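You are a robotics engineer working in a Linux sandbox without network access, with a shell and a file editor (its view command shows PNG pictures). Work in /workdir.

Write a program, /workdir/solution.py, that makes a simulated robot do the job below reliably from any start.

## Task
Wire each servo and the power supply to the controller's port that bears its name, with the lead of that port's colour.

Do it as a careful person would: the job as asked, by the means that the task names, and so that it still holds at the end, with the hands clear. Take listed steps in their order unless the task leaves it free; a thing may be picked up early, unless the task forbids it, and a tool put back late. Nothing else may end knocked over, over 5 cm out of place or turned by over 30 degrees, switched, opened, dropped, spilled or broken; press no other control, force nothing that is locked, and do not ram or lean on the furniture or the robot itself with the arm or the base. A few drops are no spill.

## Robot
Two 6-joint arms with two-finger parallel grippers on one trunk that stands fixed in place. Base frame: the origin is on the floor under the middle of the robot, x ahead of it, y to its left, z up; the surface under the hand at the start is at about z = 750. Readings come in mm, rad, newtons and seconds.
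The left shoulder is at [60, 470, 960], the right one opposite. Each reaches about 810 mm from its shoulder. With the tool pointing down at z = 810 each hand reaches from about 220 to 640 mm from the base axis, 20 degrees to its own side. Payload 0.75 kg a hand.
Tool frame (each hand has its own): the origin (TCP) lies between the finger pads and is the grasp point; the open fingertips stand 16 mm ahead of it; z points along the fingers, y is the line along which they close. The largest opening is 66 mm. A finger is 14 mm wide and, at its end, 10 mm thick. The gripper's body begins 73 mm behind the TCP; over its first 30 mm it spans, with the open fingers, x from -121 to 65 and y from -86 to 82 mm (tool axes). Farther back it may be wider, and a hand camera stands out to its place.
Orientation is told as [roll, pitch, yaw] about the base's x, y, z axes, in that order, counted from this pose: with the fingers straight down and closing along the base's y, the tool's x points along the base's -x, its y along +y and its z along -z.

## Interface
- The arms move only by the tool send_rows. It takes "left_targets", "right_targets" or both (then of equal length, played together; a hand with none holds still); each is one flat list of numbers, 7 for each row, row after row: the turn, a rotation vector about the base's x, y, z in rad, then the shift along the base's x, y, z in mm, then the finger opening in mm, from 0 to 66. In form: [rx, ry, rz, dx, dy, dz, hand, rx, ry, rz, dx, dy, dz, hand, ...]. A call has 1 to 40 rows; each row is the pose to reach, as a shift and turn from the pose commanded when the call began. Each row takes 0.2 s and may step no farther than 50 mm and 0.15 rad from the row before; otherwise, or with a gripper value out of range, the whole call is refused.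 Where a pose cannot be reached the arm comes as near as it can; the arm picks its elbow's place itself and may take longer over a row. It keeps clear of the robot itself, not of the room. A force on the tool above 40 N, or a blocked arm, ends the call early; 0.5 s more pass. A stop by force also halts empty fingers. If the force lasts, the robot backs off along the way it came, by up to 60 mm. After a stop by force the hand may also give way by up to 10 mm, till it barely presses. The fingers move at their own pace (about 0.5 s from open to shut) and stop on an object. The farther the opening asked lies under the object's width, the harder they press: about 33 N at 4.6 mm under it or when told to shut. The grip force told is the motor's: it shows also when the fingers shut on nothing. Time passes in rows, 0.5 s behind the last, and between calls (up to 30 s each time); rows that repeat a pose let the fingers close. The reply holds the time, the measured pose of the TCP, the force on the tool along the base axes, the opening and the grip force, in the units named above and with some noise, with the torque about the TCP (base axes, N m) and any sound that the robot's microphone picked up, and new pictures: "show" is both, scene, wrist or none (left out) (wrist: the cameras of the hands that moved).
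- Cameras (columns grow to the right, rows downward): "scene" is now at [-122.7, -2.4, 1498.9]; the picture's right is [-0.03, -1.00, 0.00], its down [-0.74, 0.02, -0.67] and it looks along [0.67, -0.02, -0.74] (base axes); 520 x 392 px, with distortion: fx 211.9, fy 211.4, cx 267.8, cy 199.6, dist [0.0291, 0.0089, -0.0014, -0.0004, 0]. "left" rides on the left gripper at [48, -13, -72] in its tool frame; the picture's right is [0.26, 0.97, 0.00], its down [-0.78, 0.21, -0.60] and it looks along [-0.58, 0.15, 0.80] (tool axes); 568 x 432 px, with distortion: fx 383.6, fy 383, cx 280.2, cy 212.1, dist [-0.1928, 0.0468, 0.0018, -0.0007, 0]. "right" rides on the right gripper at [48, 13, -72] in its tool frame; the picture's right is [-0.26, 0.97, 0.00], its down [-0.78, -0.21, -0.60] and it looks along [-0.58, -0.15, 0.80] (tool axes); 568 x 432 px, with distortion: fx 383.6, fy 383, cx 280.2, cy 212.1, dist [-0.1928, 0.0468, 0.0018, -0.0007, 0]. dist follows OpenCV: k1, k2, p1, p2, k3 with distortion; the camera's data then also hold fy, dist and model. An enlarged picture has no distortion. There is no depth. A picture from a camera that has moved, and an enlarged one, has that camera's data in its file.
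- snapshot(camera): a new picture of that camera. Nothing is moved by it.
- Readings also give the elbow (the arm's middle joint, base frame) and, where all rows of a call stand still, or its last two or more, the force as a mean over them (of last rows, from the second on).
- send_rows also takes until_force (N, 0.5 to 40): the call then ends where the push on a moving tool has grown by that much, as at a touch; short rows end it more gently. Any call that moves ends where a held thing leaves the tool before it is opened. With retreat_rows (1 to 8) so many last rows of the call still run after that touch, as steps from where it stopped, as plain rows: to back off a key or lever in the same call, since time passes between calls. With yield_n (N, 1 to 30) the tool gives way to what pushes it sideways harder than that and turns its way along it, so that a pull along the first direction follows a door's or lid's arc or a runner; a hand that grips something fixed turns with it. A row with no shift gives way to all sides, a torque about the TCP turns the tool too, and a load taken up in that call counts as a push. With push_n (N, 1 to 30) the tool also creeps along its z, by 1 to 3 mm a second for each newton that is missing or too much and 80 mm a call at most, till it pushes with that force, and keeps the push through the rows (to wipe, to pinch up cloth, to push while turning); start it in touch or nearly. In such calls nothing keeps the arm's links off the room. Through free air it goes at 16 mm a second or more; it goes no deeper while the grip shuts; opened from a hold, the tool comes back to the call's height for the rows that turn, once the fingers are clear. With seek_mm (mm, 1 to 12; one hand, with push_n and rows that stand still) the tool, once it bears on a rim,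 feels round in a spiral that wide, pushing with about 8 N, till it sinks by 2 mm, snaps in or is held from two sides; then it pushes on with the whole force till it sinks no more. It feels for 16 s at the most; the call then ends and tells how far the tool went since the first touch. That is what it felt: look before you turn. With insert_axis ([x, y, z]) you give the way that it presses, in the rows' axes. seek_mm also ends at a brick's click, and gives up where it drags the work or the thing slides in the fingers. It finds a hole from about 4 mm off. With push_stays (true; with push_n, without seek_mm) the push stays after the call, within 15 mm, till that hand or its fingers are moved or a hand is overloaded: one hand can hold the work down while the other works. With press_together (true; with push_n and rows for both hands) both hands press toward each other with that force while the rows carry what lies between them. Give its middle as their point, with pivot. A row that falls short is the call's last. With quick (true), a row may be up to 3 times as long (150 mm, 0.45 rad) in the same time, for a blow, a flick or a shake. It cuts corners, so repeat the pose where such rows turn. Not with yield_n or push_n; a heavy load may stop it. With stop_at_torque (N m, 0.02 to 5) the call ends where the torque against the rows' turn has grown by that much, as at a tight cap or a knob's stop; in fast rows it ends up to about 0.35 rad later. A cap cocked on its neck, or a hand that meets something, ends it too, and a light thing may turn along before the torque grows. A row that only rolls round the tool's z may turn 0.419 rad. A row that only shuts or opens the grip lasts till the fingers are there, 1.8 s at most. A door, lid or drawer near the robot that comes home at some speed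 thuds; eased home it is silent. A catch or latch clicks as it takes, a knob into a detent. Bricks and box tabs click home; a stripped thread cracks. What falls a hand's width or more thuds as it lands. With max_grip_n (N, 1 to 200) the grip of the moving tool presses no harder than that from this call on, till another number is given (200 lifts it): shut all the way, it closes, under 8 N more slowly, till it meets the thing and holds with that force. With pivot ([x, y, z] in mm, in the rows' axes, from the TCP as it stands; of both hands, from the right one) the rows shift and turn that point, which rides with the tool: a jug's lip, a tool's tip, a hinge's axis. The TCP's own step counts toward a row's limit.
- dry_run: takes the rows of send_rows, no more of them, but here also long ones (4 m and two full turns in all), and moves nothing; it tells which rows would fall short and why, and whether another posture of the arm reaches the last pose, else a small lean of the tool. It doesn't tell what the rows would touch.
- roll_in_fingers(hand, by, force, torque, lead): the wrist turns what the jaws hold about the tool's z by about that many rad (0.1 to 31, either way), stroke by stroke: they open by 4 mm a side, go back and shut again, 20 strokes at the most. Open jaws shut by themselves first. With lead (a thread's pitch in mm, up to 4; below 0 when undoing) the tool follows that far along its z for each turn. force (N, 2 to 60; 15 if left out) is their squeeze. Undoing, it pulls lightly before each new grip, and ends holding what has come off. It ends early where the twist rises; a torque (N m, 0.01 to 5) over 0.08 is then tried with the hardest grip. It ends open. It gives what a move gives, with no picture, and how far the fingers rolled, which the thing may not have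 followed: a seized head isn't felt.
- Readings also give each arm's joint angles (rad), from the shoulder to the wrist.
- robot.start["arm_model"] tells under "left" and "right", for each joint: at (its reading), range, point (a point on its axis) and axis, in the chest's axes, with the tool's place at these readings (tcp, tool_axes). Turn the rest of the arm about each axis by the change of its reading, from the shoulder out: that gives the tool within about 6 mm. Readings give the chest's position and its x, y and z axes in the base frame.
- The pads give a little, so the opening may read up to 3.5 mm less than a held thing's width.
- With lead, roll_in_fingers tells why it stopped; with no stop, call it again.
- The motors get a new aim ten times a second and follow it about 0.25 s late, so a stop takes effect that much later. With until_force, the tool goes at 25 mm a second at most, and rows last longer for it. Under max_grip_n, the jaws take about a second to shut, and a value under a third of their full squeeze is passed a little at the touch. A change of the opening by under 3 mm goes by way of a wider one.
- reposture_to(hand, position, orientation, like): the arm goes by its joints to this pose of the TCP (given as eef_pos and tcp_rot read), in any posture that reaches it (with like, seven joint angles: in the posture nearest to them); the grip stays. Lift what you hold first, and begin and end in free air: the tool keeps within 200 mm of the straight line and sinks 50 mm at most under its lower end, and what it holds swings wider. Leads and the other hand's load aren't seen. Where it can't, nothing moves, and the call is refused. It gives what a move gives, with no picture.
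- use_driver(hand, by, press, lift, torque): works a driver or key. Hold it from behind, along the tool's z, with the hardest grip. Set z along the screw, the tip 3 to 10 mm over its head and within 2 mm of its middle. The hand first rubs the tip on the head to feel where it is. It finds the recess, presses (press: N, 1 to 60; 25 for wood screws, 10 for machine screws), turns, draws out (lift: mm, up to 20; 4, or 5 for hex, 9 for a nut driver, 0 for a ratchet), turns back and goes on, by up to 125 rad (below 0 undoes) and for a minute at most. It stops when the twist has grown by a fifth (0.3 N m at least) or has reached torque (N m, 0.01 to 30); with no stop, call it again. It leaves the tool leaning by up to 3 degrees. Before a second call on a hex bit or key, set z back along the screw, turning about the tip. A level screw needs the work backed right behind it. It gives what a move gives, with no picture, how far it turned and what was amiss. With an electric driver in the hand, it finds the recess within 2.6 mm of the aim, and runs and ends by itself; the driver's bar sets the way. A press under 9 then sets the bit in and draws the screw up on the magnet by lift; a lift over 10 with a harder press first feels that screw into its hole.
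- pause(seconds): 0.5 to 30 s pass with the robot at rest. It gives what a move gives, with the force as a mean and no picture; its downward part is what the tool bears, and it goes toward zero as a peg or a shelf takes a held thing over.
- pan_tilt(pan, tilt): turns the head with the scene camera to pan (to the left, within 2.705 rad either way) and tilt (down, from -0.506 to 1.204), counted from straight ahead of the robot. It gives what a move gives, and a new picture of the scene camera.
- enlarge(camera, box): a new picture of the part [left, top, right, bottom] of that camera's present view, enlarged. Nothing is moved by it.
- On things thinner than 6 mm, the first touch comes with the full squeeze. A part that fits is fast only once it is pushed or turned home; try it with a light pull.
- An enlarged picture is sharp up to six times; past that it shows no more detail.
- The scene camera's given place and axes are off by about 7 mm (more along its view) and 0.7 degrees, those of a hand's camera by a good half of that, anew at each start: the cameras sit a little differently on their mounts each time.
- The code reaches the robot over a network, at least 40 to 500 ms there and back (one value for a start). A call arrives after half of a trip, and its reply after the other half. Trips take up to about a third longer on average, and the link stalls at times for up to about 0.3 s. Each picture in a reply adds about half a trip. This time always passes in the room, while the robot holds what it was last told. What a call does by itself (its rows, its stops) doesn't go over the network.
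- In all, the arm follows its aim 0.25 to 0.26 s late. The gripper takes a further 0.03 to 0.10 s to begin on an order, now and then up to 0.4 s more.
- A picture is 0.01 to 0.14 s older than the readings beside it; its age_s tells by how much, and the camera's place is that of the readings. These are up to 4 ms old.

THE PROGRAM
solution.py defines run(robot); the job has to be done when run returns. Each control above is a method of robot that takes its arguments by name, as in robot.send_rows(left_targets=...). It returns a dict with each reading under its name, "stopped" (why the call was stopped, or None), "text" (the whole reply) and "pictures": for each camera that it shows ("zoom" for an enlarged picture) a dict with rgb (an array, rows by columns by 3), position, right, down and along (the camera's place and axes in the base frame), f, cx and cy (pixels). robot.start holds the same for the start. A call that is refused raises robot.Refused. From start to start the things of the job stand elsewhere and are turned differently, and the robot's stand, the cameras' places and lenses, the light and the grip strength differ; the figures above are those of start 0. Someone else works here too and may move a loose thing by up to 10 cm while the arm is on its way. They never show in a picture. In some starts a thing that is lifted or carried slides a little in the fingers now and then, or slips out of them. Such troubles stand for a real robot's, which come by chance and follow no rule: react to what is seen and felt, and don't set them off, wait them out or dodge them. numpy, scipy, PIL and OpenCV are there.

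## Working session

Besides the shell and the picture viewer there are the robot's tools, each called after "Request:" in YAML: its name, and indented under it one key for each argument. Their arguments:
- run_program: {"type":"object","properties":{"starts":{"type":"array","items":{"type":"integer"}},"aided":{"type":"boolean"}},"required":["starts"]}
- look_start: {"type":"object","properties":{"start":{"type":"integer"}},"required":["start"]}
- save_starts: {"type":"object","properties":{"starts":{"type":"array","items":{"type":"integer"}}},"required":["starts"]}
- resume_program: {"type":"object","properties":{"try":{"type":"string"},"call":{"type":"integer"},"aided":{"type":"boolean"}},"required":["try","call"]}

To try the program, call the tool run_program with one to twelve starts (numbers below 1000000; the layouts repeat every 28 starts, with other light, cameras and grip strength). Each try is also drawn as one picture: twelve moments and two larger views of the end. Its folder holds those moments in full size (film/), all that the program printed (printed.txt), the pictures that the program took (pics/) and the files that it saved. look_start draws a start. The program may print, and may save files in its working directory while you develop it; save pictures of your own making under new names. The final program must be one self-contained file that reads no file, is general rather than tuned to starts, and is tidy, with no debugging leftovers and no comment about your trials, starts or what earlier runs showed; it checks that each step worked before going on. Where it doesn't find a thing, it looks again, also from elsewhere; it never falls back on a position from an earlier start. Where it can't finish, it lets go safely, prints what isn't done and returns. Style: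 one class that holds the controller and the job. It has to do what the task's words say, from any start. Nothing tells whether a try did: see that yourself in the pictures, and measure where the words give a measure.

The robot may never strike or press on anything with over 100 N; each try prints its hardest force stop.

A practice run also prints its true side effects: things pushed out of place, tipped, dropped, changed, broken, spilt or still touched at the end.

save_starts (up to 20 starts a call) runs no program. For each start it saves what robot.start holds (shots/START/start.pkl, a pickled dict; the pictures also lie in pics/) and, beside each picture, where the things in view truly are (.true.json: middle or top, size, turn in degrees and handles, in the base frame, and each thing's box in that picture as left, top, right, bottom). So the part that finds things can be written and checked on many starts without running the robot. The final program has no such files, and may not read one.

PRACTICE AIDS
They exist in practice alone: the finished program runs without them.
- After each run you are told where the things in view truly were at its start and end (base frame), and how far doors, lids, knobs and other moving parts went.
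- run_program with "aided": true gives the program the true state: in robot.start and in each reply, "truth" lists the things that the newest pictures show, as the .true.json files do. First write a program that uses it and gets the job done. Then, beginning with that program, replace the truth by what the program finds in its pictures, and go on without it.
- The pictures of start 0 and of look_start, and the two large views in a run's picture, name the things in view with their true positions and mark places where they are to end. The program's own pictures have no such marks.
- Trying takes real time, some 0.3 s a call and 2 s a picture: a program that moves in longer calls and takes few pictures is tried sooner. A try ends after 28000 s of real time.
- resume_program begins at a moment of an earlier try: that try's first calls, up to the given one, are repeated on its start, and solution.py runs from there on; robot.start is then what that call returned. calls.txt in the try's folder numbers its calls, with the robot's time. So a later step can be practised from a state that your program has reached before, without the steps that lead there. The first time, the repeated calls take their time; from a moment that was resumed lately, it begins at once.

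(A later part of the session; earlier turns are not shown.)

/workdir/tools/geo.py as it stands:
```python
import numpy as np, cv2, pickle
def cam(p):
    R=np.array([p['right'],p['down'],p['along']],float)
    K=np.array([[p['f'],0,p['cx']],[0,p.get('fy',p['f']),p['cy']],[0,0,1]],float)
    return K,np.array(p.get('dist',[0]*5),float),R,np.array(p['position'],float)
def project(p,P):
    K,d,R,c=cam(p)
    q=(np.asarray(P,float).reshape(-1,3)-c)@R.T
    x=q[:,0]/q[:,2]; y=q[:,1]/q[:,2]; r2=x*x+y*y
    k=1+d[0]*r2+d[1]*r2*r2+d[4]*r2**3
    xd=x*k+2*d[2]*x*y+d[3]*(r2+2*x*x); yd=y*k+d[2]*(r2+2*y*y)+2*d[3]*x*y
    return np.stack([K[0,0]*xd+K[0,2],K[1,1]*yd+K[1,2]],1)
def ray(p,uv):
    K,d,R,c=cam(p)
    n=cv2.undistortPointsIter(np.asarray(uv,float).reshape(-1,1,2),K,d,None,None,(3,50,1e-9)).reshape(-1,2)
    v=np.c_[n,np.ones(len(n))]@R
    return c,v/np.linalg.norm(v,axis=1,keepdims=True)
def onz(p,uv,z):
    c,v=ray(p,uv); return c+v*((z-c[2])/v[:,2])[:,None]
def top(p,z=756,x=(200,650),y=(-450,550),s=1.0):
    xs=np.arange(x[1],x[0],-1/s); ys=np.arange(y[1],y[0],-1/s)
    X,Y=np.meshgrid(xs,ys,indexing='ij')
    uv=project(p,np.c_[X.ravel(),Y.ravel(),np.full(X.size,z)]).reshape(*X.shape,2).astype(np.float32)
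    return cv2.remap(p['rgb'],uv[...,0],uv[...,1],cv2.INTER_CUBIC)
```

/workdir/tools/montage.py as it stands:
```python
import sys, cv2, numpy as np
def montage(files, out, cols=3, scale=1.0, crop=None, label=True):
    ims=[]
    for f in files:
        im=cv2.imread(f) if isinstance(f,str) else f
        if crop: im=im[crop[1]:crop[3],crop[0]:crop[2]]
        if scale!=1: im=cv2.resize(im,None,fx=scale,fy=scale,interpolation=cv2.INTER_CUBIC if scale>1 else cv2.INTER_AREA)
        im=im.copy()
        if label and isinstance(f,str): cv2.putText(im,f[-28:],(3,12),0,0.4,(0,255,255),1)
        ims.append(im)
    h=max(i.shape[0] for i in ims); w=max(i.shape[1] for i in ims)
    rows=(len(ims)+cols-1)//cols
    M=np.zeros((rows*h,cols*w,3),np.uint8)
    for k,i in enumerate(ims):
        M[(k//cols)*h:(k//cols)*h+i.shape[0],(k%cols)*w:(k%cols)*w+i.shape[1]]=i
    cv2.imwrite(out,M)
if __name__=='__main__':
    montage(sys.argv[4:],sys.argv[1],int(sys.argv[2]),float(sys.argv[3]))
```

```bash
cd /workdir; d=$(ls -d runs/*/ | tail -1); echo $d; tail -52 $d/printed.txt | cut -c1-190; ls $d/pics/*.png
```

```text
runs/005_start0/
right [370, -100, 820] t 60.2 [366.1, -104.3, 812.6] [-0.007, -0.005, 0.016] F [-4.7, -5.3, 0.1] g 66.0 0.0 q [0.878, 0.618, 0.0, 1.508, -0.009, 1.019, 0.866] None
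right [1. 0. 0.] t 61.0 [367.0, -103.4, 812.2] [-0.007, -0.004, 0.016] F [-4.9, -5.6, 0.8] g 66.0 0.0 q [0.878, 0.621, 0.0, 1.499, -0.009, 1.023, 0.866] None
right [1. 0. 0.] t 61.9 [367.7, -102.3, 812.2] [-0.007, -0.004, 0.017] F [-4.6, -5.5, 1.3] g 66.0 0.0 q [0.878, 0.627, 0.0, 1.492, -0.009, 1.026, 0.864] None
right [1. 0. 0.] t 62.7 [368.9, -102.3, 812.8] [-0.007, -0.004, 0.016] F [-4.5, -5.7, 0.6] g 66.0 0.1 q [0.874, 0.627, 0.0, 1.489, -0.009, 1.028, 0.862] None
right [1. 0. 0.] t 63.5 [368.9, -102.3, 812.9] [-0.007, -0.004, 0.017] F [-4.7, -5.6, 0.5] g 66.0 0.0 q [0.874, 0.627, 0.0, 1.489, -0.007, 1.03, 0.862] None
right [1. 0. 0.] t 64.3 [370.9, -102.2, 812.9] [-0.007, -0.004, 0.016] F [-5.0, -6.1, 0.1] g 66.0 0.1 q [0.871, 0.63, 0.0, 1.484, -0.007, 1.031, 0.859] None
right [1. 0. 0.] t 65.3 [371.9, -102.3, 813.6] [-0.007, -0.004, 0.016] F [-5.2, -5.7, 0.6] g 66.0 0.1 q [0.869, 0.63, 0.0, 1.478, -0.007, 1.035, 0.857] None
right [1. 0. 0.] t 66.1 [372.4, -101.8, 813.8] [-0.007, -0.004, 0.016] F [-4.8, -5.2, 0.6] g 66.0 0.1 q [0.869, 0.634, 0.0, 1.473, -0.007, 1.038, 0.857] None
right [1. 0. 0.] t 66.9 [373.4, -102.1, 813.2] [-0.007, -0.004, 0.016] F [-4.3, -5.2, 1.3] g 66.0 0.1 q [0.867, 0.635, 0.0, 1.471, -0.007, 1.038, 0.855] None
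right [-1.  0.  0.] t 67.8 [373.5, -102.0, 813.3] [-0.007, -0.004, 0.016] F [-3.0, -4.0, -0.1] g 66.0 0.0 q [0.867, 0.635, 0.0, 1.471, -0.007, 1.038, 0.855] None
right [-1.  0.  0.] t 68.6 [373.6, -102.0, 813.2] [-0.007, -0.004, 0.016] F [-1.1, -1.5, 0.3] g 66.0 0.1 q [0.867, 0.635, 0.0, 1.471, -0.007, 1.038, 0.855] None
right [-1.  0.  0.] t 69.4 [373.5, -101.6, 813.2] [-0.005, -0.005, 0.016] F [1.2, 1.5, 0.5] g 66.0 0.1 q [0.869, 0.635, 0.0, 1.471, -0.007, 1.037, 0.855] None
right [-1.  0.  0.] t 70.2 [373.2, -101.2, 812.9] [-0.005, -0.005, 0.018] F [2.3, 1.9, 0.8] g 66.0 0.0 q [0.869, 0.635, 0.0, 1.471, -0.007, 1.037, 0.855] None
right [-1.  0.  0.] t 71.0 [372.2, -101.7, 812.5] [-0.007, -0.004, 0.016] F [1.3, 2.4, 0.6] g 66.0 0.1 q [0.871, 0.635, 0.0, 1.473, -0.007, 1.037, 0.857] None
right [-1.  0.  0.] t 71.9 [370.5, -101.1, 811.7] [-0.007, -0.002, 0.018] F [2.4, 2.6, 0.3] g 66.0 0.0 q [0.874, 0.635, 0.0, 1.477, -0.007, 1.035, 0.86] None
right [-1.  0.  0.] t 72.7 [369.4, -102.1, 810.4] [-0.011, 0.0, 0.018] F [3.1, 3.4, 0.2] g 66.0 0.1 q [0.874, 0.635, 0.0, 1.482, -0.007, 1.031, 0.86] None
right [-1.  0.  0.] t 73.5 [369.4, -102.1, 810.3] [-0.011, 0.0, 0.018] F [3.2, 2.4, 0.6] g 66.0 0.1 q [0.874, 0.635, 0.0, 1.484, -0.007, 1.031, 0.86] None
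right [0. 1. 0.] t 74.3 [369.0, -101.8, 810.2] [-0.011, 0.0, 0.018] F [0.6, 0.9, -0.8] g 66.0 0.0 q [0.876, 0.635, 0.0, 1.484, -0.007, 1.031, 0.86] None
right [0. 1. 0.] t 75.2 [368.9, -101.8, 810.2] [-0.011, 0.0, 0.018] F [0.7, 1.4, -0.6] g 66.0 0.0 q [0.876, 0.635, 0.0, 1.484, -0.007, 1.031, 0.86] None
right [0. 1. 0.] t 76.0 [367.7, -100.9, 810.0] [-0.011, 0.0, 0.018] F [-2.4, -2.8, 0.6] g 66.0 0.1 q [0.878, 0.635, 0.0, 1.484, -0.007, 1.031, 0.864] None
right [0. 1. 0.] t 76.9 [367.4, -100.5, 810.1] [-0.009, 0.0, 0.018] F [-2.9, -4.2, -0.7] g 66.0 0.1 q [0.88, 0.635, 0.0, 1.482, -0.007, 1.031, 0.864] None
right [0. 1. 0.] t 77.7 [368.2, -99.4, 811.8] [-0.009, 0.0, 0.018] F [-3.2, -6.0, 0.0] g 66.0 0.1 q [0.88, 0.635, 0.0, 1.477, -0.007, 1.037, 0.866] None
right [0. 1. 0.] t 78.5 [367.5, -98.0, 812.5] [-0.007, -0.002, 0.017] F [-3.9, -5.9, 0.0] g 66.0 0.2 q [0.883, 0.635, 0.0, 1.473, -0.007, 1.037, 0.867] None
right [0. 1. 0.] t 79.4 [367.0, -97.6, 812.6] [-0.009, -0.002, 0.017] F [-3.8, -5.4, 0.6] g 66.0 0.0 q [0.883, 0.637, 0.0, 1.473, -0.007, 1.038, 0.869] None
right [0. 1. 0.] t 80.2 [367.4, -95.2, 813.7] [-0.005, -0.004, 0.017] F [-4.4, -5.8, 0.6] g 66.0 0.1 q [0.887, 0.639, 0.0, 1.464, -0.007, 1.042, 0.871] None
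right [ 0. -1.  0.] t 81.0 [367.4, -95.1, 813.7] [-0.005, -0.004, 0.017] F [-1.5, -1.4, 2.4] g 66.0 0.1 q [0.887, 0.639, 0.0, 1.464, -0.007, 1.042, 0.871] None
right [ 0. -1.  0.] t 81.8 [367.4, -95.1, 813.6] [-0.005, -0.004, 0.017] F [-1.3, -2.0, 0.7] g 66.0 0.1 q [0.887, 0.639, 0.0, 1.464, -0.007, 1.042, 0.871] None
right [ 0. -1.  0.] t 82.6 [366.7, -95.9, 812.7] [-0.007, -0.002, 0.018] F [2.8, 2.9, 1.6] g 66.0 0.1 q [0.887, 0.639, 0.0, 1.468, -0.007, 1.04, 0.871] None
right [ 0. -1.  0.] t 83.5 [366.6, -96.7, 812.0] [-0.009, -0.002, 0.018] F [3.0, 3.6, -0.4] g 66.0 0.1 q [0.885, 0.639, 0.0, 1.47, -0.007, 1.038, 0.871] None
right [ 0. -1.  0.] t 84.5 [366.7, -97.1, 811.7] [-0.009, 0.0, 0.016] F [1.7, 3.4, -0.1] g 66.0 0.1 q [0.885, 0.639, 0.0, 1.471, -0.007, 1.038, 0.871] None
right [ 0. -1.  0.] t 85.3 [366.3, -98.5, 810.6] [-0.011, 0.002, 0.016] F [3.7, 4.2, 0.1] g 66.0 0.1 q [0.883, 0.639, 0.0, 1.477, -0.007, 1.037, 0.869] None
right [ 0. -1.  0.] t 86.2 [365.9, -100.4, 808.7] [-0.014, 0.004, 0.016] F [4.5, 5.9, -0.4] g 66.0 0.1 q [0.881, 0.639, 0.0, 1.484, -0.007, 1.033, 0.867] None
right [ 0. -1.  0.] t 87.0 [366.2, -101.9, 808.3] [-0.015, 0.006, 0.016] F [4.6, 5.3, -0.6] g 66.0 0.0 q [0.88, 0.639, 0.0, 1.485, -0.007, 1.033, 0.866] None
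right [0. 0. 1.] t 87.8 [366.2, -102.0, 808.3] [-0.015, 0.006, 0.016] F [3.2, 5.3, -1.8] g 66.0 0.0 q [0.88, 0.637, 0.0, 1.487, -0.007, 1.031, 0.866] None
right [0. 0. 1.] t 88.6 [366.5, -102.3, 808.3] [-0.015, 0.006, 0.016] F [4.1, 4.6, -2.5] g 66.0 0.0 q [0.878, 0.637, 0.0, 1.487, -0.007, 1.031, 0.866] None
right [0. 0. 1.] t 89.5 [366.4, -102.4, 808.4] [-0.015, 0.006, 0.016] F [3.8, 4.5, -1.0] g 66.0 0.0 q [0.878, 0.637, 0.0, 1.487, -0.007, 1.031, 0.866] None
right [0. 0. 1.] t 90.3 [366.2, -102.5, 808.4] [-0.015, 0.006, 0.016] F [2.4, 3.0, -1.8] g 66.0 0.1 q [0.878, 0.637, 0.0, 1.487, -0.007, 1.033, 0.866] None
right [0. 0. 1.] t 91.1 [365.7, -103.4, 808.5] [-0.021, 0.008, 0.016] F [1.3, 1.0, -3.2] g 66.0 0.0 q [0.878, 0.637, 0.0, 1.487, -0.007, 1.04, 0.866] None
right [0. 0. 1.] t 92.0 [365.8, -103.4, 808.8] [-0.019, 0.008, 0.016] F [5.0, 6.2, -3.3] g 66.0 0.0 q [0.878, 0.635, 0.0, 1.487, -0.007, 1.04, 0.866] None
right [0. 0. 1.] t 92.8 [365.6, -103.0, 810.0] [-0.018, 0.007, 0.016] F [4.8, 5.8, -3.9] g 66.0 0.1 q [0.878, 0.634, 0.0, 1.487, -0.007, 1.04, 0.866] None
right [0. 0. 1.] t 93.6 [365.4, -103.3, 810.5] [-0.019, 0.009, 0.016] F [3.9, 5.3, -4.0] g 66.0 0.1 q [0.878, 0.632, 0.0, 1.487, -0.007, 1.042, 0.866] None
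right [ 0.  0. -1.] t 94.4 [365.4, -103.7, 810.7] [-0.019, 0.009, 0.016] F [1.6, 2.2, -3.3] g 66.0 0.0 q [0.878, 0.632, 0.0, 1.487, -0.007, 1.044, 0.866] None
right [ 0.  0. -1.] t 95.3 [365.4, -103.7, 810.9] [-0.019, 0.009, 0.016] F [2.6, 2.9, -3.0] g 66.0 0.0 q [0.878, 0.632, 0.0, 1.487, -0.007, 1.044, 0.866] None
right [ 0.  0. -1.] t 96.1 [365.5, -103.6, 811.1] [-0.019, 0.009, 0.016] F [-1.0, 0.4, -2.2] g 66.0 0.0 q [0.878, 0.632, 0.0, 1.487, -0.007, 1.044, 0.866] None
right [ 0.  0. -1.] t 96.9 [365.9, -103.3, 811.2] [-0.017, 0.007, 0.016] F [2.1, 1.7, -0.6] g 66.0 0.0 q [0.878, 0.632, 0.0, 1.487, -0.007, 1.042, 0.866] None
right [ 0.  0. -1.] t 97.7 [366.4, -102.8, 811.3] [-0.016, 0.005, 0.016] F [2.3, 0.9, -0.6] g 66.0 0.0 q [0.878, 0.63, 0.0, 1.487, -0.007, 1.038, 0.866] None
right [ 0.  0. -1.] t 98.5 [366.6, -102.6, 811.4] [-0.014, 0.005, 0.016] F [0.1, 1.2, -0.1] g 66.0 0.1 q [0.878, 0.63, 0.0, 1.487, -0.007, 1.038, 0.866] None
right [ 0.  0. -1.] t 99.4 [366.9, -102.0, 811.5] [-0.012, 0.002, 0.015] F [2.3, 2.1, 0.0] g 66.0 0.1 q [0.878, 0.63, 0.0, 1.487, -0.007, 1.035, 0.866] None
right [ 0.  0. -1.] t 100.2 [367.1, -101.8, 811.5] [-0.01, 0.002, 0.015] F [1.5, 1.0, -0.1] g 66.0 0.0 q [0.878, 0.63, 0.0, 1.487, -0.007, 1.033, 0.866] None
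right pause t 102.8 [367.1, -101.8, 811.4] [-0.01, 0.002, 0.015] F [0.7, 0.6, -0.3] g 66.0 0.1 q [0.878, 0.63, 0.0, 1.489, -0.007, 1.031, 0.864] None
right pause t 105.5 [367.0, -101.9, 811.4] [-0.01, 0.002, 0.015] F [1.2, 0.3, 0.0] g 66.0 0.1 q [0.878, 0.63, 0.0, 1.489, -0.005, 1.031, 0.864] None
right pause t 108.0 [367.0, -101.9, 811.3] [-0.01, 0.002, 0.015] F [0.1, 1.0, -1.1] g 66.0 0.1 q [0.878, 0.63, 0.0, 1.489, -0.005, 1.031, 0.864] None
runs/005_start0//pics/000_left.png
runs/005_start0//pics/000_right.png
runs/005_start0//pics/000_scene.png
runs/005_start0//pics/003_zoom.png
runs/005_start0//pics/004_zoom.png
runs/005_start0//pics/005_zoom.png
runs/005_start0//pics/006_zoom.png
runs/005_start0//pics/010_zoom.png
runs/005_start0//pics/016_right.png
runs/005_start0//pics/020_right.png
runs/005_start0//pics/022_right.png
runs/005_start0//pics/026_left.png
runs/005_start0//pics/028_left.png
runs/005_start0//pics/031_left.png
runs/005_start0//pics/033_left.png
runs/005_start0//pics/035_left.png
runs/005_start0//pics/038_left.png
runs/005_start0//pics/040_left.png
runs/005_start0//pics/042_left.png
runs/005_start0//pics/046_right.png
runs/005_start0//pics/048_right.png
runs/005_start0//pics/051_right.png
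runs/005_start0//pics/053_right.png
runs/005_start0//pics/055_right.png
runs/005_start0//pics/057_right.png
runs/005_start0//pics/060_right.png
runs/005_start0//pics/062_right.png
```

```bash
cd /workdir; p=runs/005_start0/pics; python3 tools/montage.py view/m.png 3 1 $p/003_zoom.png $p/004_zoom.png $p/010_zoom.png $p/016_right.png $p/020_right.png $p/022_right.png $p/026_left.png $p/028_left.png $p/033_left.png
```

```text
(no output)
```

View /workdir/view/m.png

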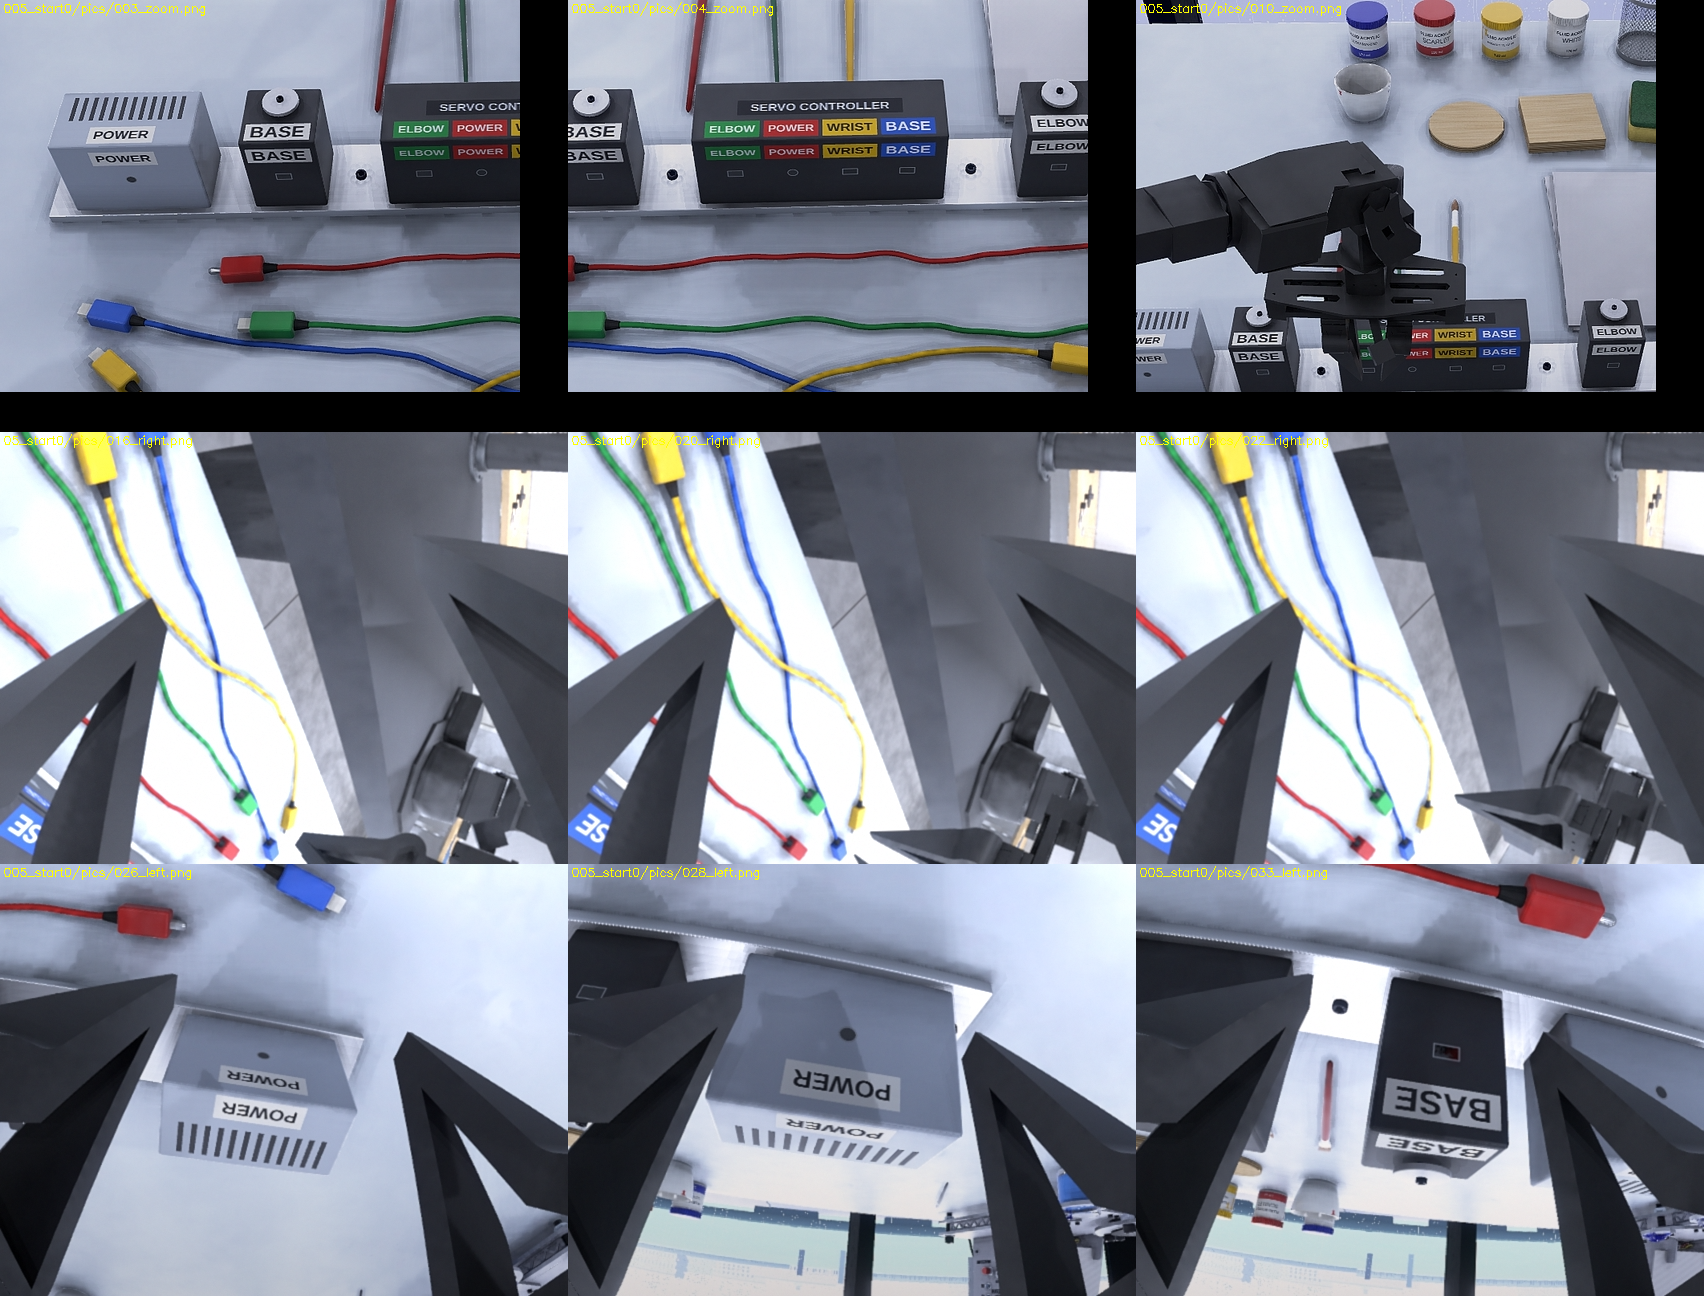

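```bash
cd /workdir; cat > tools/t1.py <<'E'
import sys; sys.path.insert(0,'tools')
from geo import *; from montage import montage
log=pickle.load(open('runs/005_start0/log.pkl','rb'))
sc=[r['pictures']['zoom'] for t,r in log if t=='scene']
p=sc[0]
np.set_printoptions(precision=1,suppress=True)
print('plate front bottom',onz(p,[[52,223],[500,219]],750))
print('plugs',onz(p,[[243,268],[272,324],[112,315]],757))
print('ctrl bottom',onz(sc[1],[[702-568,206],[940-568,199]],756))
def face(p,x0,y=(-400,350),z=(740,850),s=2.5):
    ys=np.arange(y[1],y[0],-1/s); zs=np.arange(z[1],z[0],-1/s)
    Z,Y=np.meshgrid(zs,ys,indexing='ij')
    uv=project(p,np.c_[np.full(Y.size,x0),Y.ravel(),Z.ravel()]).reshape(*Y.shape,2).astype(np.float32)
    return cv2.remap(p['rgb'],uv[...,0],uv[...,1],cv2.INTER_CUBIC)
x0=onz(sc[1],[[702-568,206],[940-568,199]],756)[:,0].mean()
ims=[face(q,x0)[...,::-1].copy() for q in sc[:3]]
for im in ims:
    for y in range(-400,351,50): cv2.line(im,(int((350-y)*2.5),0),(int((350-y)*2.5),8),(0,0,255)); cv2.putText(im,str(y),(int((350-y)*2.5),20),0,0.4,(0,0,255))
    for z in range(750,850,10): cv2.line(im,(0,int((850-z)*2.5)),(8,int((850-z)*2.5)),(0,0,255)); cv2.putText(im,str(z),(10,int((850-z)*2.5)),0,0.4,(0,0,255))
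montage(ims,'view/m.png',1)
E
python3 tools/t1.py
```

```text
plate front bottom [[422.7 364.9 750. ]
 [416.9  28.8 750. ]]
plugs [[373.8 213.7 757. ]
 [326.8 186.7 757. ]
 [337.1 299.6 757. ]]
ctrl bottom [[426.9 110.7 756. ]
 [428.4 -68.9 756. ]]
```

View /workdir/view/m.png

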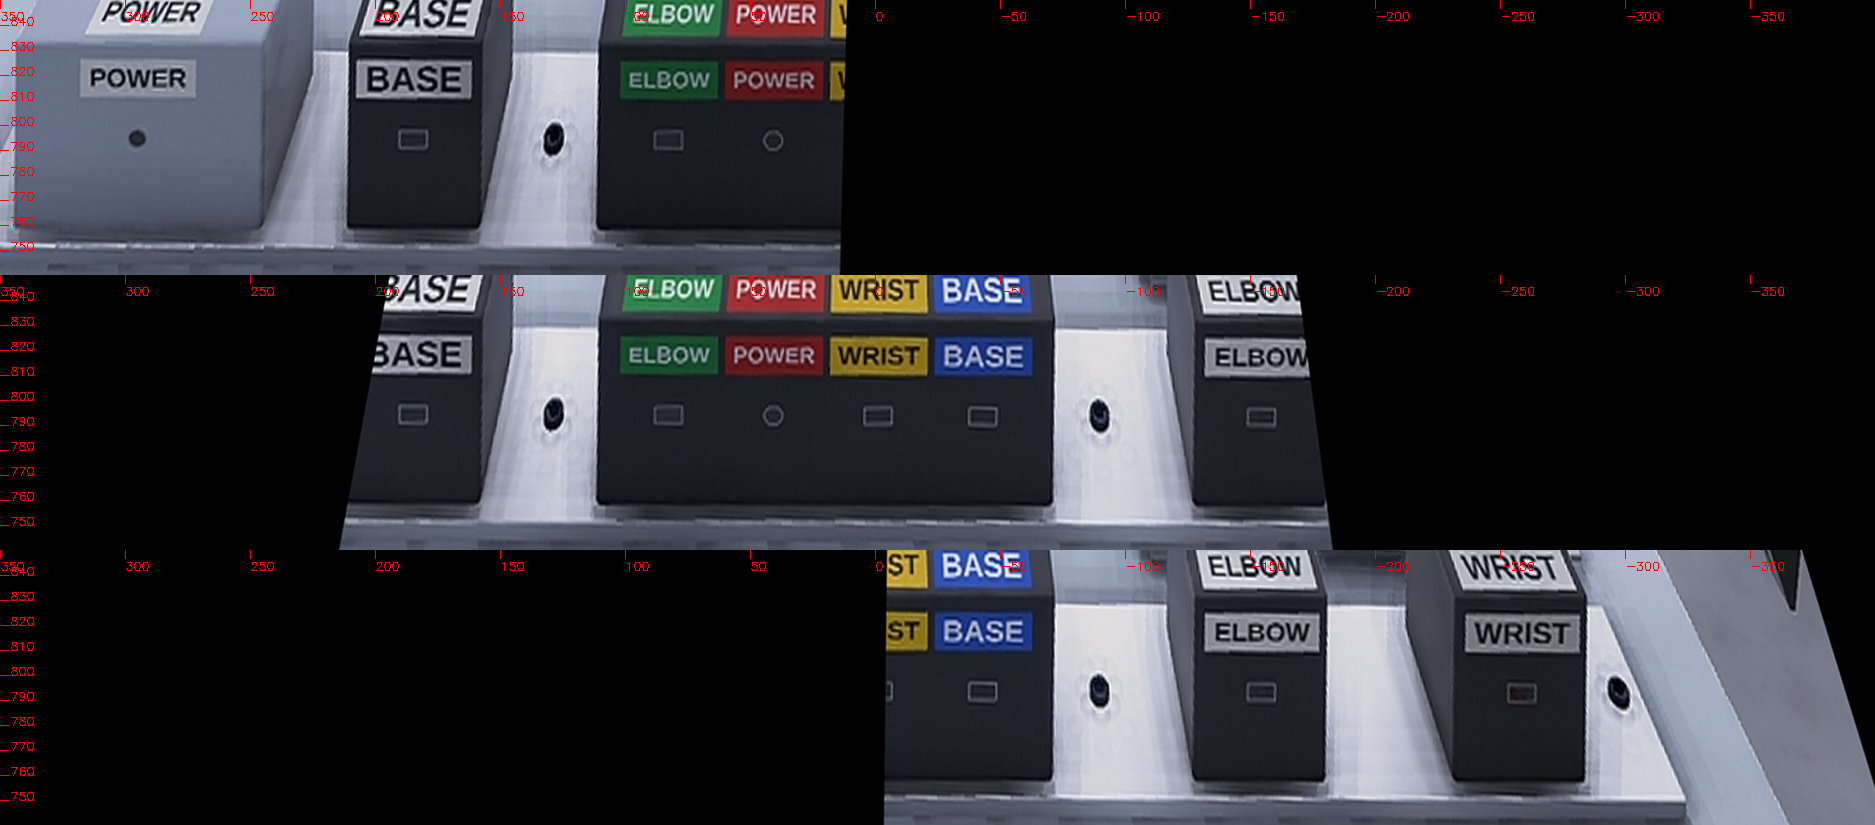

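```bash
cd /workdir; cat > tools/ba.py <<'E'
import sys; sys.path.insert(0,'tools')
from geo import *; from montage import montage
from scipy.spatial.transform import Rotation as Rot
from scipy.optimize import least_squares
from scipy.ndimage import gaussian_filter1d
np.set_printoptions(precision=2,suppress=True,linewidth=160)
P0=dict(pitch=42,lw=39,lh=15,lz=67.5,top=82,tx0=4,tx1=19,dw=46,dh=15,dz=67.5,dtx0=4,dtx1=19,dtop=82,yP=275,yB=165,yE=-174.5,yW=-278.5,sz=43.5,sw=5.4,sh=3.7,sr=3.7,fP=0,fS=0,ptop=82,ptx0=4,ptx1=19)
COL=[(60,170,80),(200,50,50),(220,180,40),(50,90,210)]
def rect(c,a,b,col,out,step=2.0,kind=0):
    c,a,b=map(np.array,(c,a,b))
    for (u,v,n) in ((a,b,16),(-a,b,16),(b,a,16),(-b,a,16)):
        n=16 if np.linalg.norm(v)>12 else 6
        for t in np.linspace(-.85,.85,n): out.append((c+u+t*v,v/np.linalg.norm(v),-u/np.linalg.norm(u),col,kind))
def model(m):
    o=[]
    for i in range(4):
        y=(1.5-i)*m['pitch']; col=np.array(COL[i])-55.
        rect([0,y,m['lz']],[0,m['lw']/2,0],[0,0,m['lh']/2],col,o)
        rect([(m['tx0']+m['tx1'])/2,y,m['top']],[0,m['lw']/2,0],[(m['tx1']-m['tx0'])/2,0,0],col,o,kind=2)
        if i!=1: rect([0,y,m['sz']],[0,m['sw'],0],[0,0,m['sh']],np.ones(3),o,kind=1)
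        else:
            for a in np.arange(16)*np.pi/8: o.append((np.array([0,y+m['sr']*np.cos(a),m['sz']+m['sr']*np.sin(a)]),np.array([0,-np.sin(a),np.cos(a)]),-np.array([0,np.cos(a),np.sin(a)]),np.ones(3),1))
    for k in 'PBEW':
        y=m['y'+k]; f=m['fP' if k=='P' else 'fS']; t='p' if k=='P' else 'd'
        rect([f,y,m['dz']],[0,m['dw']/2,0],[0,0,m['dh']/2],np.ones(3),o)
        rect([(m[t+'tx0']+m[t+'tx1'])/2,y,m[t+'top']],[0,m['dw']/2,0],[(m[t+'tx1']-m[t+'tx0'])/2,0,0],np.ones(3),o,kind=2)
        if k!='P': rect([f,y,m['sz']],[0,m['sw'],0],[0,0,m['sh']],np.ones(3),o,kind=1)
    return [np.array(x,float) for x in zip(*o)]
def withpose(p,R,c):
    q=dict(p); q['right'],q['down'],q['along']=R; q['position']=c; return q
def measure(p,M,rng):
    X,T,N,C,K=M; _,_,R,c=cam(p)
    q=(X-c)@R.T
    uv=project(p,X); t=project(p,X+.1*T)-uv; t/=np.linalg.norm(t,axis=1,keepdims=True); n=np.c_[-t[:,1],t[:,0]]
    dn=((project(p,X+.1*N)-uv)*n).sum(1)*10; n*=np.sign(dn)[:,None]; dn=abs(dn)
    h,w=p['rgb'].shape[:2]
    ok=(q[:,2]>20)&(np.hypot(q[:,0],q[:,1])<q[:,2]*1.05)&(uv[:,0]>6)&(uv[:,0]<w-7)&(uv[:,1]>6)&(uv[:,1]<h-7)&(dn>0.6)&((K!=2)|(c[2]>100))&((K!=1)|(dn>1.3))
    s=np.arange(-rng-3,rng+3.01,0.25); im=p['rgb'].astype(np.float32)
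    pr=0
    for o in(-1,0,1):
        g=(uv[:,None]+s[None,:,None]*n[:,None]+o*t[:,None]).astype(np.float32)
        pr=pr+cv2.remap(im,np.clip(g[...,0],-5,2000),np.clip(g[...,1],-5,2000),cv2.INTER_CUBIC,borderMode=cv2.BORDER_REPLICATE)/3
    pr=(pr*(C/np.linalg.norm(C,axis=1,keepdims=True))[:,None]).sum(2)
    G=np.where((K==1)[:,None],-gaussian_filter1d(pr,4.5,axis=1,order=2,truncate=6)*16,gaussian_filter1d(pr,2.5,axis=1,order=1)*4)
    G2=G*np.exp(-.5*(s/rng)**2); G2[:,:12]=0; G2[:,-12:]=0
    j=np.clip(G2.argmax(1),1,len(s)-2); i=np.arange(len(j))
    for _ in range(3): j=np.clip(j+(G[i,j+1]>G[i,j])*1-(G[i,j-1]>G[i,j])*1,1,len(s)-2)
    a,b,cc=G[i,j-1],G[i,j],G[i,j+1]
    d=s[j]+.25*.5*(a-cc)/np.minimum(a-2*b+cc,-1e-6)
    ok&=(b>6)&(b>=a)&(b>=cc)
    return ok,uv+n*d[:,None],n
def apply(R,c,x,piv):
    D=Rot.from_rotvec(x[:3]/100).as_matrix(); return R@D.T,piv+D@(c-piv)+x[3:6]
def track(p,M,rngs=(10,8,5,3,2,2)):
    _,_,R,c=cam(p)
    for rng in rngs:
        ok,uv,n=measure(withpose(p,R,c),M,rng)
        f=lambda x:np.r_[((project(withpose(p,*apply(R,c,x,c)),M[0][ok])-uv[ok])*n[ok]).sum(1),x*0.02]
        s=least_squares(f,np.zeros(6),loss='cauchy',f_scale=rng/6)
        R,c=apply(R,c,s.x,c)
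    return withpose(p,R,c),ok,s.fun[:-6]
def draw(p,M):
    im=p['rgb'][...,::-1].copy(); _,_,R,c=cam(p); q=(M[0]-c)@R.T
    for u in project(p,M[0][np.hypot(q[:,0],q[:,1])<q[:,2]*1.05]): cv2.circle(im,(int(u[0]*16),int(u[1]*16)),12,(255,0,255),-1,cv2.LINE_AA,4)
    return im
def coarse(p,M):
    _,_,R,c=cam(p); im=cv2.GaussianBlur(p['rgb'].astype(np.float32),(0,0),1.5)
    gx=cv2.Sobel(im,-1,1,0); gy=cv2.Sobel(im,-1,0,1); X,T,N,C,K=[a[M[4]!=1] for a in M]; C=C/np.linalg.norm(C,axis=1,keepdims=True)
    q=(X-c)@R.T; v=np.hypot(q[:,0],q[:,1])<q[:,2]*1.05; X,T,N,C=X[v],T[v],N[v],C[v]; h,w=im.shape[:2]
    best=(-1,)
    for roll in np.arange(-6,7,1.5):
      for dz in np.arange(-12,13,4):
        Rr=Rot.from_rotvec([0,0,np.radians(roll)]).as_matrix()@R; pp=withpose(p,Rr,c+R[2]*dz)
        uv=project(pp,X); t=project(pp,X+.1*T)-uv; t/=np.linalg.norm(t,axis=1,keepdims=True); n=np.c_[-t[:,1],t[:,0]]; n*=np.sign(((project(pp,X+.1*N)-uv)*n).sum(1))[:,None]
        D=np.stack(np.meshgrid(np.arange(-45,46,3),np.arange(-45,46,3)),-1).reshape(-1,2)
        U=np.rint(uv[None]+D[:,None]).astype(int); ins=(U[...,0]>=0)&(U[...,0]<w)&(U[...,1]>=0)&(U[...,1]<h); a=np.clip(U[...,0],0,w-1); b=np.clip(U[...,1],0,h-1)
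        sc=(np.clip(((gx[b,a]*n[None,:,:1]+gy[b,a]*n[None,:,1:])*C).sum(2),-60,60)*ins).sum(1); k=sc.argmax()
        if sc[k]>best[0]: best=(sc[k],pp,D[k],uv)
    _,pp,D,uv=best; ins=(uv[:,0]>0)&(uv[:,0]<w)&(uv[:,1]>0)&(uv[:,1]<h); _,_,R,c=cam(pp)
    s=least_squares(lambda x:np.r_[(project(withpose(p,*apply(R,c,x,c)),X[ins])-uv[ins]-D).ravel(),x*.3],np.zeros(6))
    return withpose(p,*apply(R,c,s.x,c))
if __name__=='__main__':
    log=pickle.load(open('runs/005_start0/log.pkl','rb')); M=model(P0); V=[]; O=np.array([427.6,20,750]); raw=[]
    for k,(t,r) in enumerate(log):
        if t in('scene','rail'):
            nm=list(r['pictures'])[0]; p=dict(r['pictures'][nm]); p['position']=p['position']-(O if t=='scene' else O-[3,10,0]); raw.append(p)
            if t=='rail': p=coarse(p,M)
            p,ok,res=track(p,M); V.append(p); print(k,nm,ok.sum(),np.median(abs(res)).round(2))
    montage([draw(p,M) for p in V],'view/m.png',5,0.65); pickle.dump((V,raw),open('view/V.pkl','wb'))
E
python3 tools/ba.py
```

```text
2 zoom 389 0.18
3 zoom 539 0.19
4 zoom 318 0.18
5 zoom 192 0.11
21 left 90 0.18
23 left 95 0.23
25 left 115 0.28
27 left 129 0.3
29 left 243 0.32
31 left 229 0.29
33 left 292 0.23
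35 left 184 0.15
38 right 317 0.23
40 right 226 0.18
42 right 209 0.21
44 right 167 0.2
46 right 155 0.14
48 right 147 0.12
50 right 92 0.12
52 right 91 0.08
```

View /workdir/view/m.png

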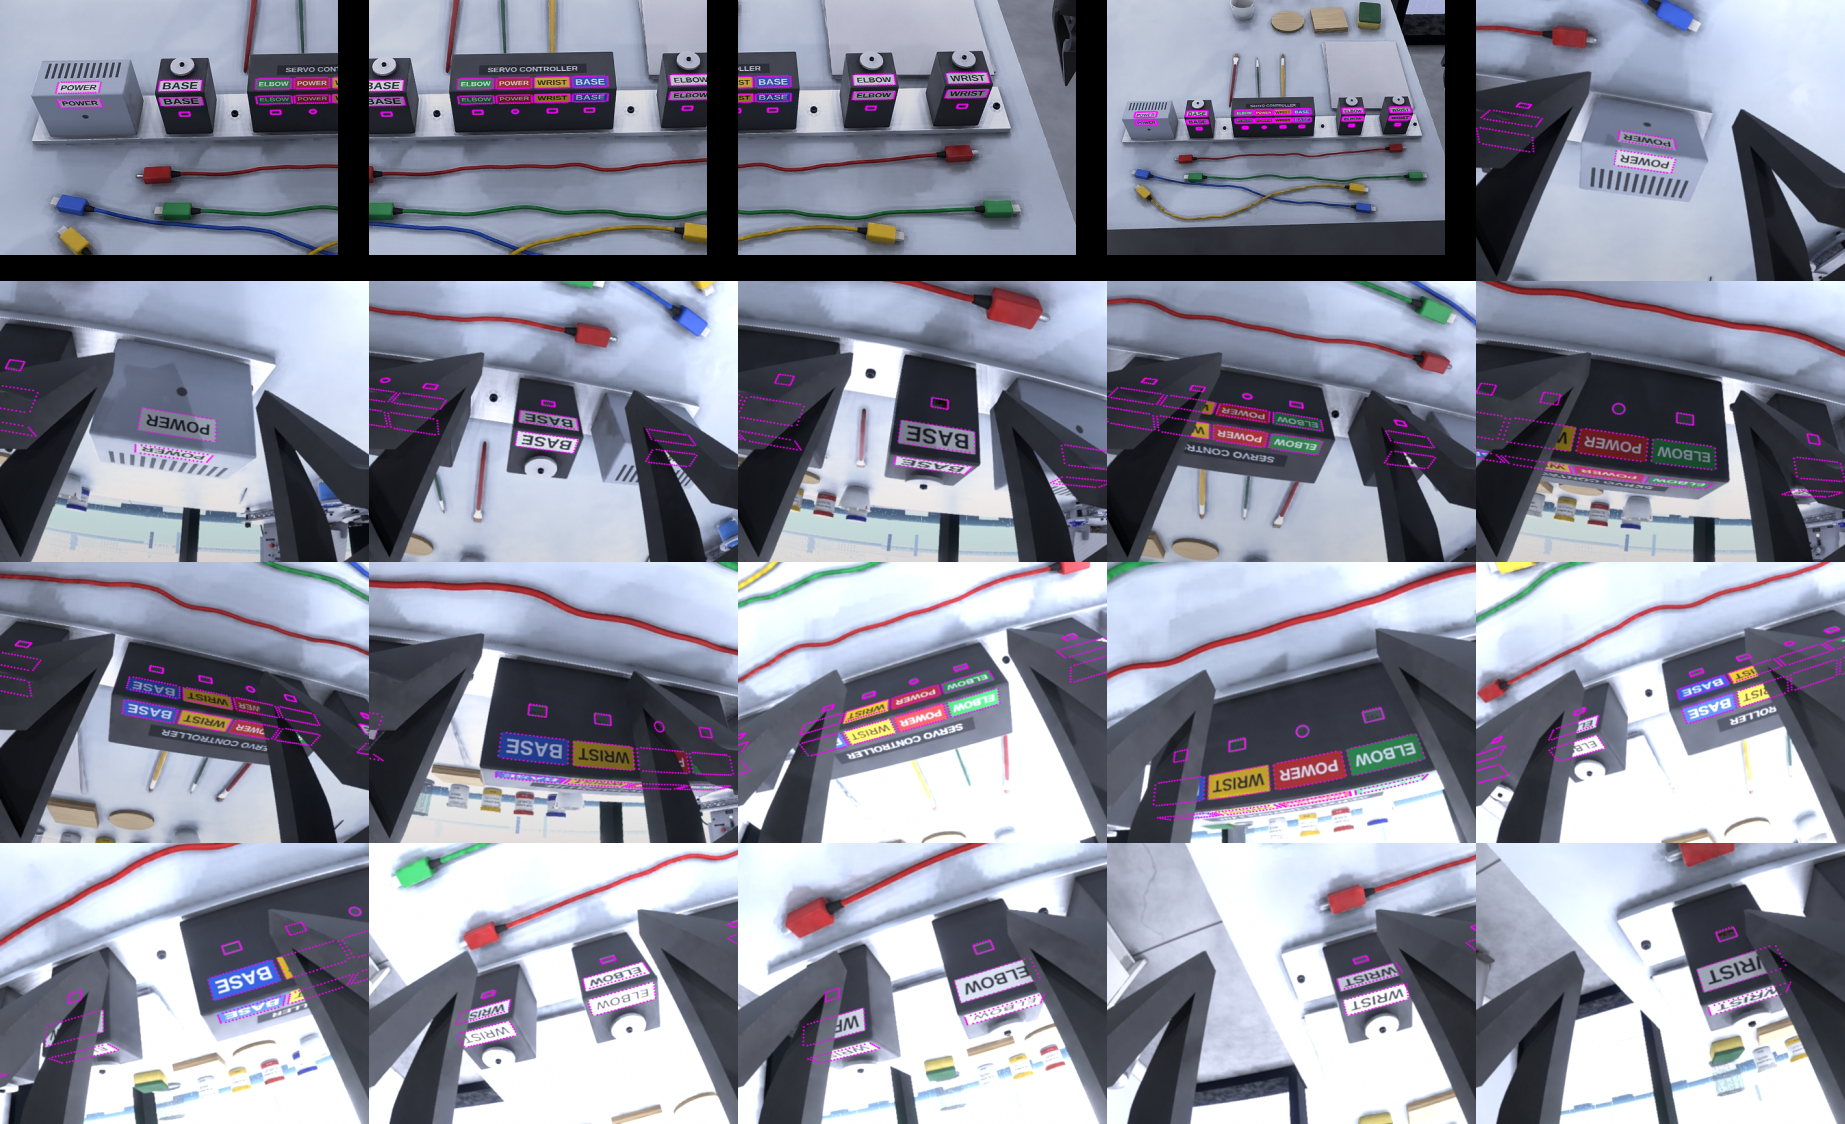

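```bash
cd /workdir; cat > tools/ba2.py <<'E'
from ba import *
V,raw=pickle.load(open('view/V.pkl','rb'))
m=dict(P0); keys=[k for k in m if k not in('pitch','lz')]
from scipy.sparse import lil_matrix
for it,rng in enumerate((4,3,2,2)):
    M=model(m); obs=[measure(p,M,rng) for p in V]
    def f(x):
        mm=dict(m); mm.update({k:m[k]+x[i] for i,k in enumerate(keys)}); X=model(mm)[0]; r=[]
        for j,(p,(ok,uv,n)) in enumerate(zip(V,obs)):
            _,_,R,c=cam(p); xx=x[len(keys)+1+6*j:][:6]
            r.append(((project(withpose(p,*apply(R,c,xx,c)),X[ok])-uv[ok])*n[ok]).sum(1)-x[len(keys)]*(M[4][ok]!=1))
        return np.concatenate(r+[x*0.01])
    s=least_squares(f,np.zeros(len(keys)+1+6*len(V)),loss='cauchy',f_scale=0.3,max_nfev=8)
    for i,k in enumerate(keys): m[k]+=s.x[i]
    V=[withpose(p,*apply(*cam(p)[2:],s.x[len(keys)+1+6*j:][:6],cam(p)[3])) for j,p in enumerate(V)]
    print(np.median(abs(s.fun)),s.x[len(keys)])
print({k:round(float(v),2) for k,v in m.items()})
pickle.dump((V,raw,m),open('view/V2.pkl','wb'))
for j,(p,q) in enumerate(zip(V,raw)):
    _,_,R,c=cam(p); _,_,Rq,cq=cam(q); D=R.T@Rq
    t=cq+Rq[2]*87.5; tt=c+R[2]*87.5
    print(j,'rot err deg',np.degrees(Rot.from_matrix(D).as_rotvec()),'cam',c-cq,'tcp',tt-t, 'at',t)
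E
cd tools; cd ..; time PYTHONPATH=tools python3 tools/ba2.py
```

```text
Traceback (most recent call last):
  File "/workdir/tools/ba2.py", line 1, in <module>
    from ba import *
  File "/workdir/tools/ba.py", line 2, in <module>
    from geo import *; from montage import montage
    ^^^^^^^^^^^^^^^^^
  File "/workdir/tools/geo.py", line 1, in <module>
    import numpy as np, cv2, pickle
ModuleNotFoundError: No module named 'cv2'

real	0m0.207s
user	0m0.254s
sys	0m0.036s
```

```bash
cd /workdir; echo $PYTHONPATH; time python3 tools/ba2.py
```

```text
0.16836371910145204 0.11251791228198094
0.10739622596048184 -0.04283133146503887
0.09781178818240188 -0.059093794182258096
0.09824921959502673 -0.057491436387879145
{'pitch': 42.0, 'lw': 39.26, 'lh': 15.32, 'lz': 67.5, 'top': 81.18, 'tx0': 3.06, 'tx1': 18.57, 'dw': 46.27, 'dh': 15.39, 'dz': 67.55, 'dtx0': 2.52, 'dtx1': 18.12, 'dtop': 81.73, 'yP': 275.32, 'yB': 165.03, 'yE': -174.79, 'yW': -279.41, 'sz': 43.3, 'sw': 5.43, 'sh': 3.32, 'sr': 3.55, 'fP': 0.05, 'fS': -0.04, 'ptop': 81.39, 'ptx0': 3.04, 'ptx1': 18.32}
0 rot err deg [-0.55 -0.17 -0.29] cam [-3.33  9.63 -0.42] tcp [-3.15  8.71 -0.23] at [-491.73  -24.04  683.91]
1 rot err deg [-0.58 -0.35 -0.29] cam [-5.37 10.04 -2.31] tcp [-4.98  9.09 -1.92] at [-491.73  -24.04  683.91]
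2 rot err deg [-0.63 -0.28 -0.34] cam [-3.73 10.98 -2.48] tcp [-3.42  9.93 -2.18] at [-491.73  -24.04  683.91]
3 rot err deg [-0.47  0.52 -0.22] cam [5.16 7.86 5.78] tcp [4.55 7.09 5.26] at [-491.73  -24.04  683.91]
4 rot err deg [ 2.52 -0.63 -1.76] cam [ 0.11 -3.81  0.22] tcp [ 1.35 -2.09  1.38] at [-65.74 266.16 156.16]
5 rot err deg [ 2.05  0.99 -2.1 ] cam [-0.26 -2.5   3.44] tcp [-0.57 -3.65  2.6 ] at [-52.5  272.57  92.72]
6 rot err deg [ 2.12 -1.73 -1.82] cam [-1.69 -2.23 -2.19] tcp [ 0.83 -1.32 -0.12] at [-65.9  151.14 149.12]
7 rot err deg [ 1.7  -0.59 -2.65] cam [-1.69 -0.64  0.56] tcp [-0.68 -2.77  1.67] at [-53.05 148.54  87.16]
8 rot err deg [ 2.2  -1.82 -1.43] cam [-1.12 -3.44 -2.92] tcp [ 1.43 -2.09 -0.73] at [-64.43  40.31 147.05]
9 rot err deg [ 1.92 -0.31 -1.92] cam [-0.47 -2.41  0.73] tcp [ 0.21 -3.38  1.56] at [-56.5   39.86  78.67]
10 rot err deg [ 1.82 -1.84 -0.72] cam [-2.77 -1.48 -3.54] tcp [-0.48 -0.09 -1.31] at [-61.63 -56.9  146.13]
11 rot err deg [ 1.83 -0.89 -1.47] cam [-1.12 -2.24 -0.63] tcp [-0.06 -2.68  0.95] at [-59.04 -63.05  69.08]
12 rot err deg [ 5.56 -0.31 -2.03] cam [ 3.56  4.21 11.02] tcp [ 3.53  9.23 10.18] at [-62.96  25.91 145.88]
13 rot err deg [ 2.19  2.7  -1.96] cam [-0.11 -4.34 -8.64] tcp [ -2.84  -4.99 -12.57] at [-57.    32.52  73.68]
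14 rot err deg [ 3.1   0.72 -2.93] cam [ 1.78  2.58 -3.42] tcp [ 0.22  3.82 -4.76] at [-61.05 -86.82 157.89]
15 rot err deg [ 3.52  2.1  -2.8 ] cam [ 2.98  2.66 -1.13] tcp [ 0.67  1.95 -4.57] at [-52.34 -90.44  95.71]
16 rot err deg [ 3.06  0.39 -3.23] cam [ 2.93  2.76 -4.78] tcp [ 1.68  3.77 -5.84] at [ -61.73 -209.64  145.51]
17 rot err deg [ 3.56  2.01 -3.06] cam [ 3.54  3.13 -0.98] tcp [ 1.23  2.12 -4.34] at [ -54.09 -210.     93.  ]
18 rot err deg [ 3.   -0.83 -3.24] cam [ 1.45  1.74 -6.96] tcp [ 1.7   2.64 -6.95] at [ -65.91 -324.47  144.71]
19 rot err deg [ 3.54  0.61 -3.19] cam [ 3.33  2.8  -2.72] tcp [ 2.09  1.45 -4.36] at [ -48.02 -317.69   92.94]
real	1m21.948s
user	1m27.809s
sys	0m0.913s
```

```bash
cd /workdir; cat > tools/t2.py <<'E'
from ba import *
V,raw,m=pickle.load(open('view/V2.pkl','rb'))
M=model(m)
montage([draw(V[j],M) for j in (12,13)],'view/m.png',2,1.4)
E
python3 tools/t2.py
```

```text
(no output)
```

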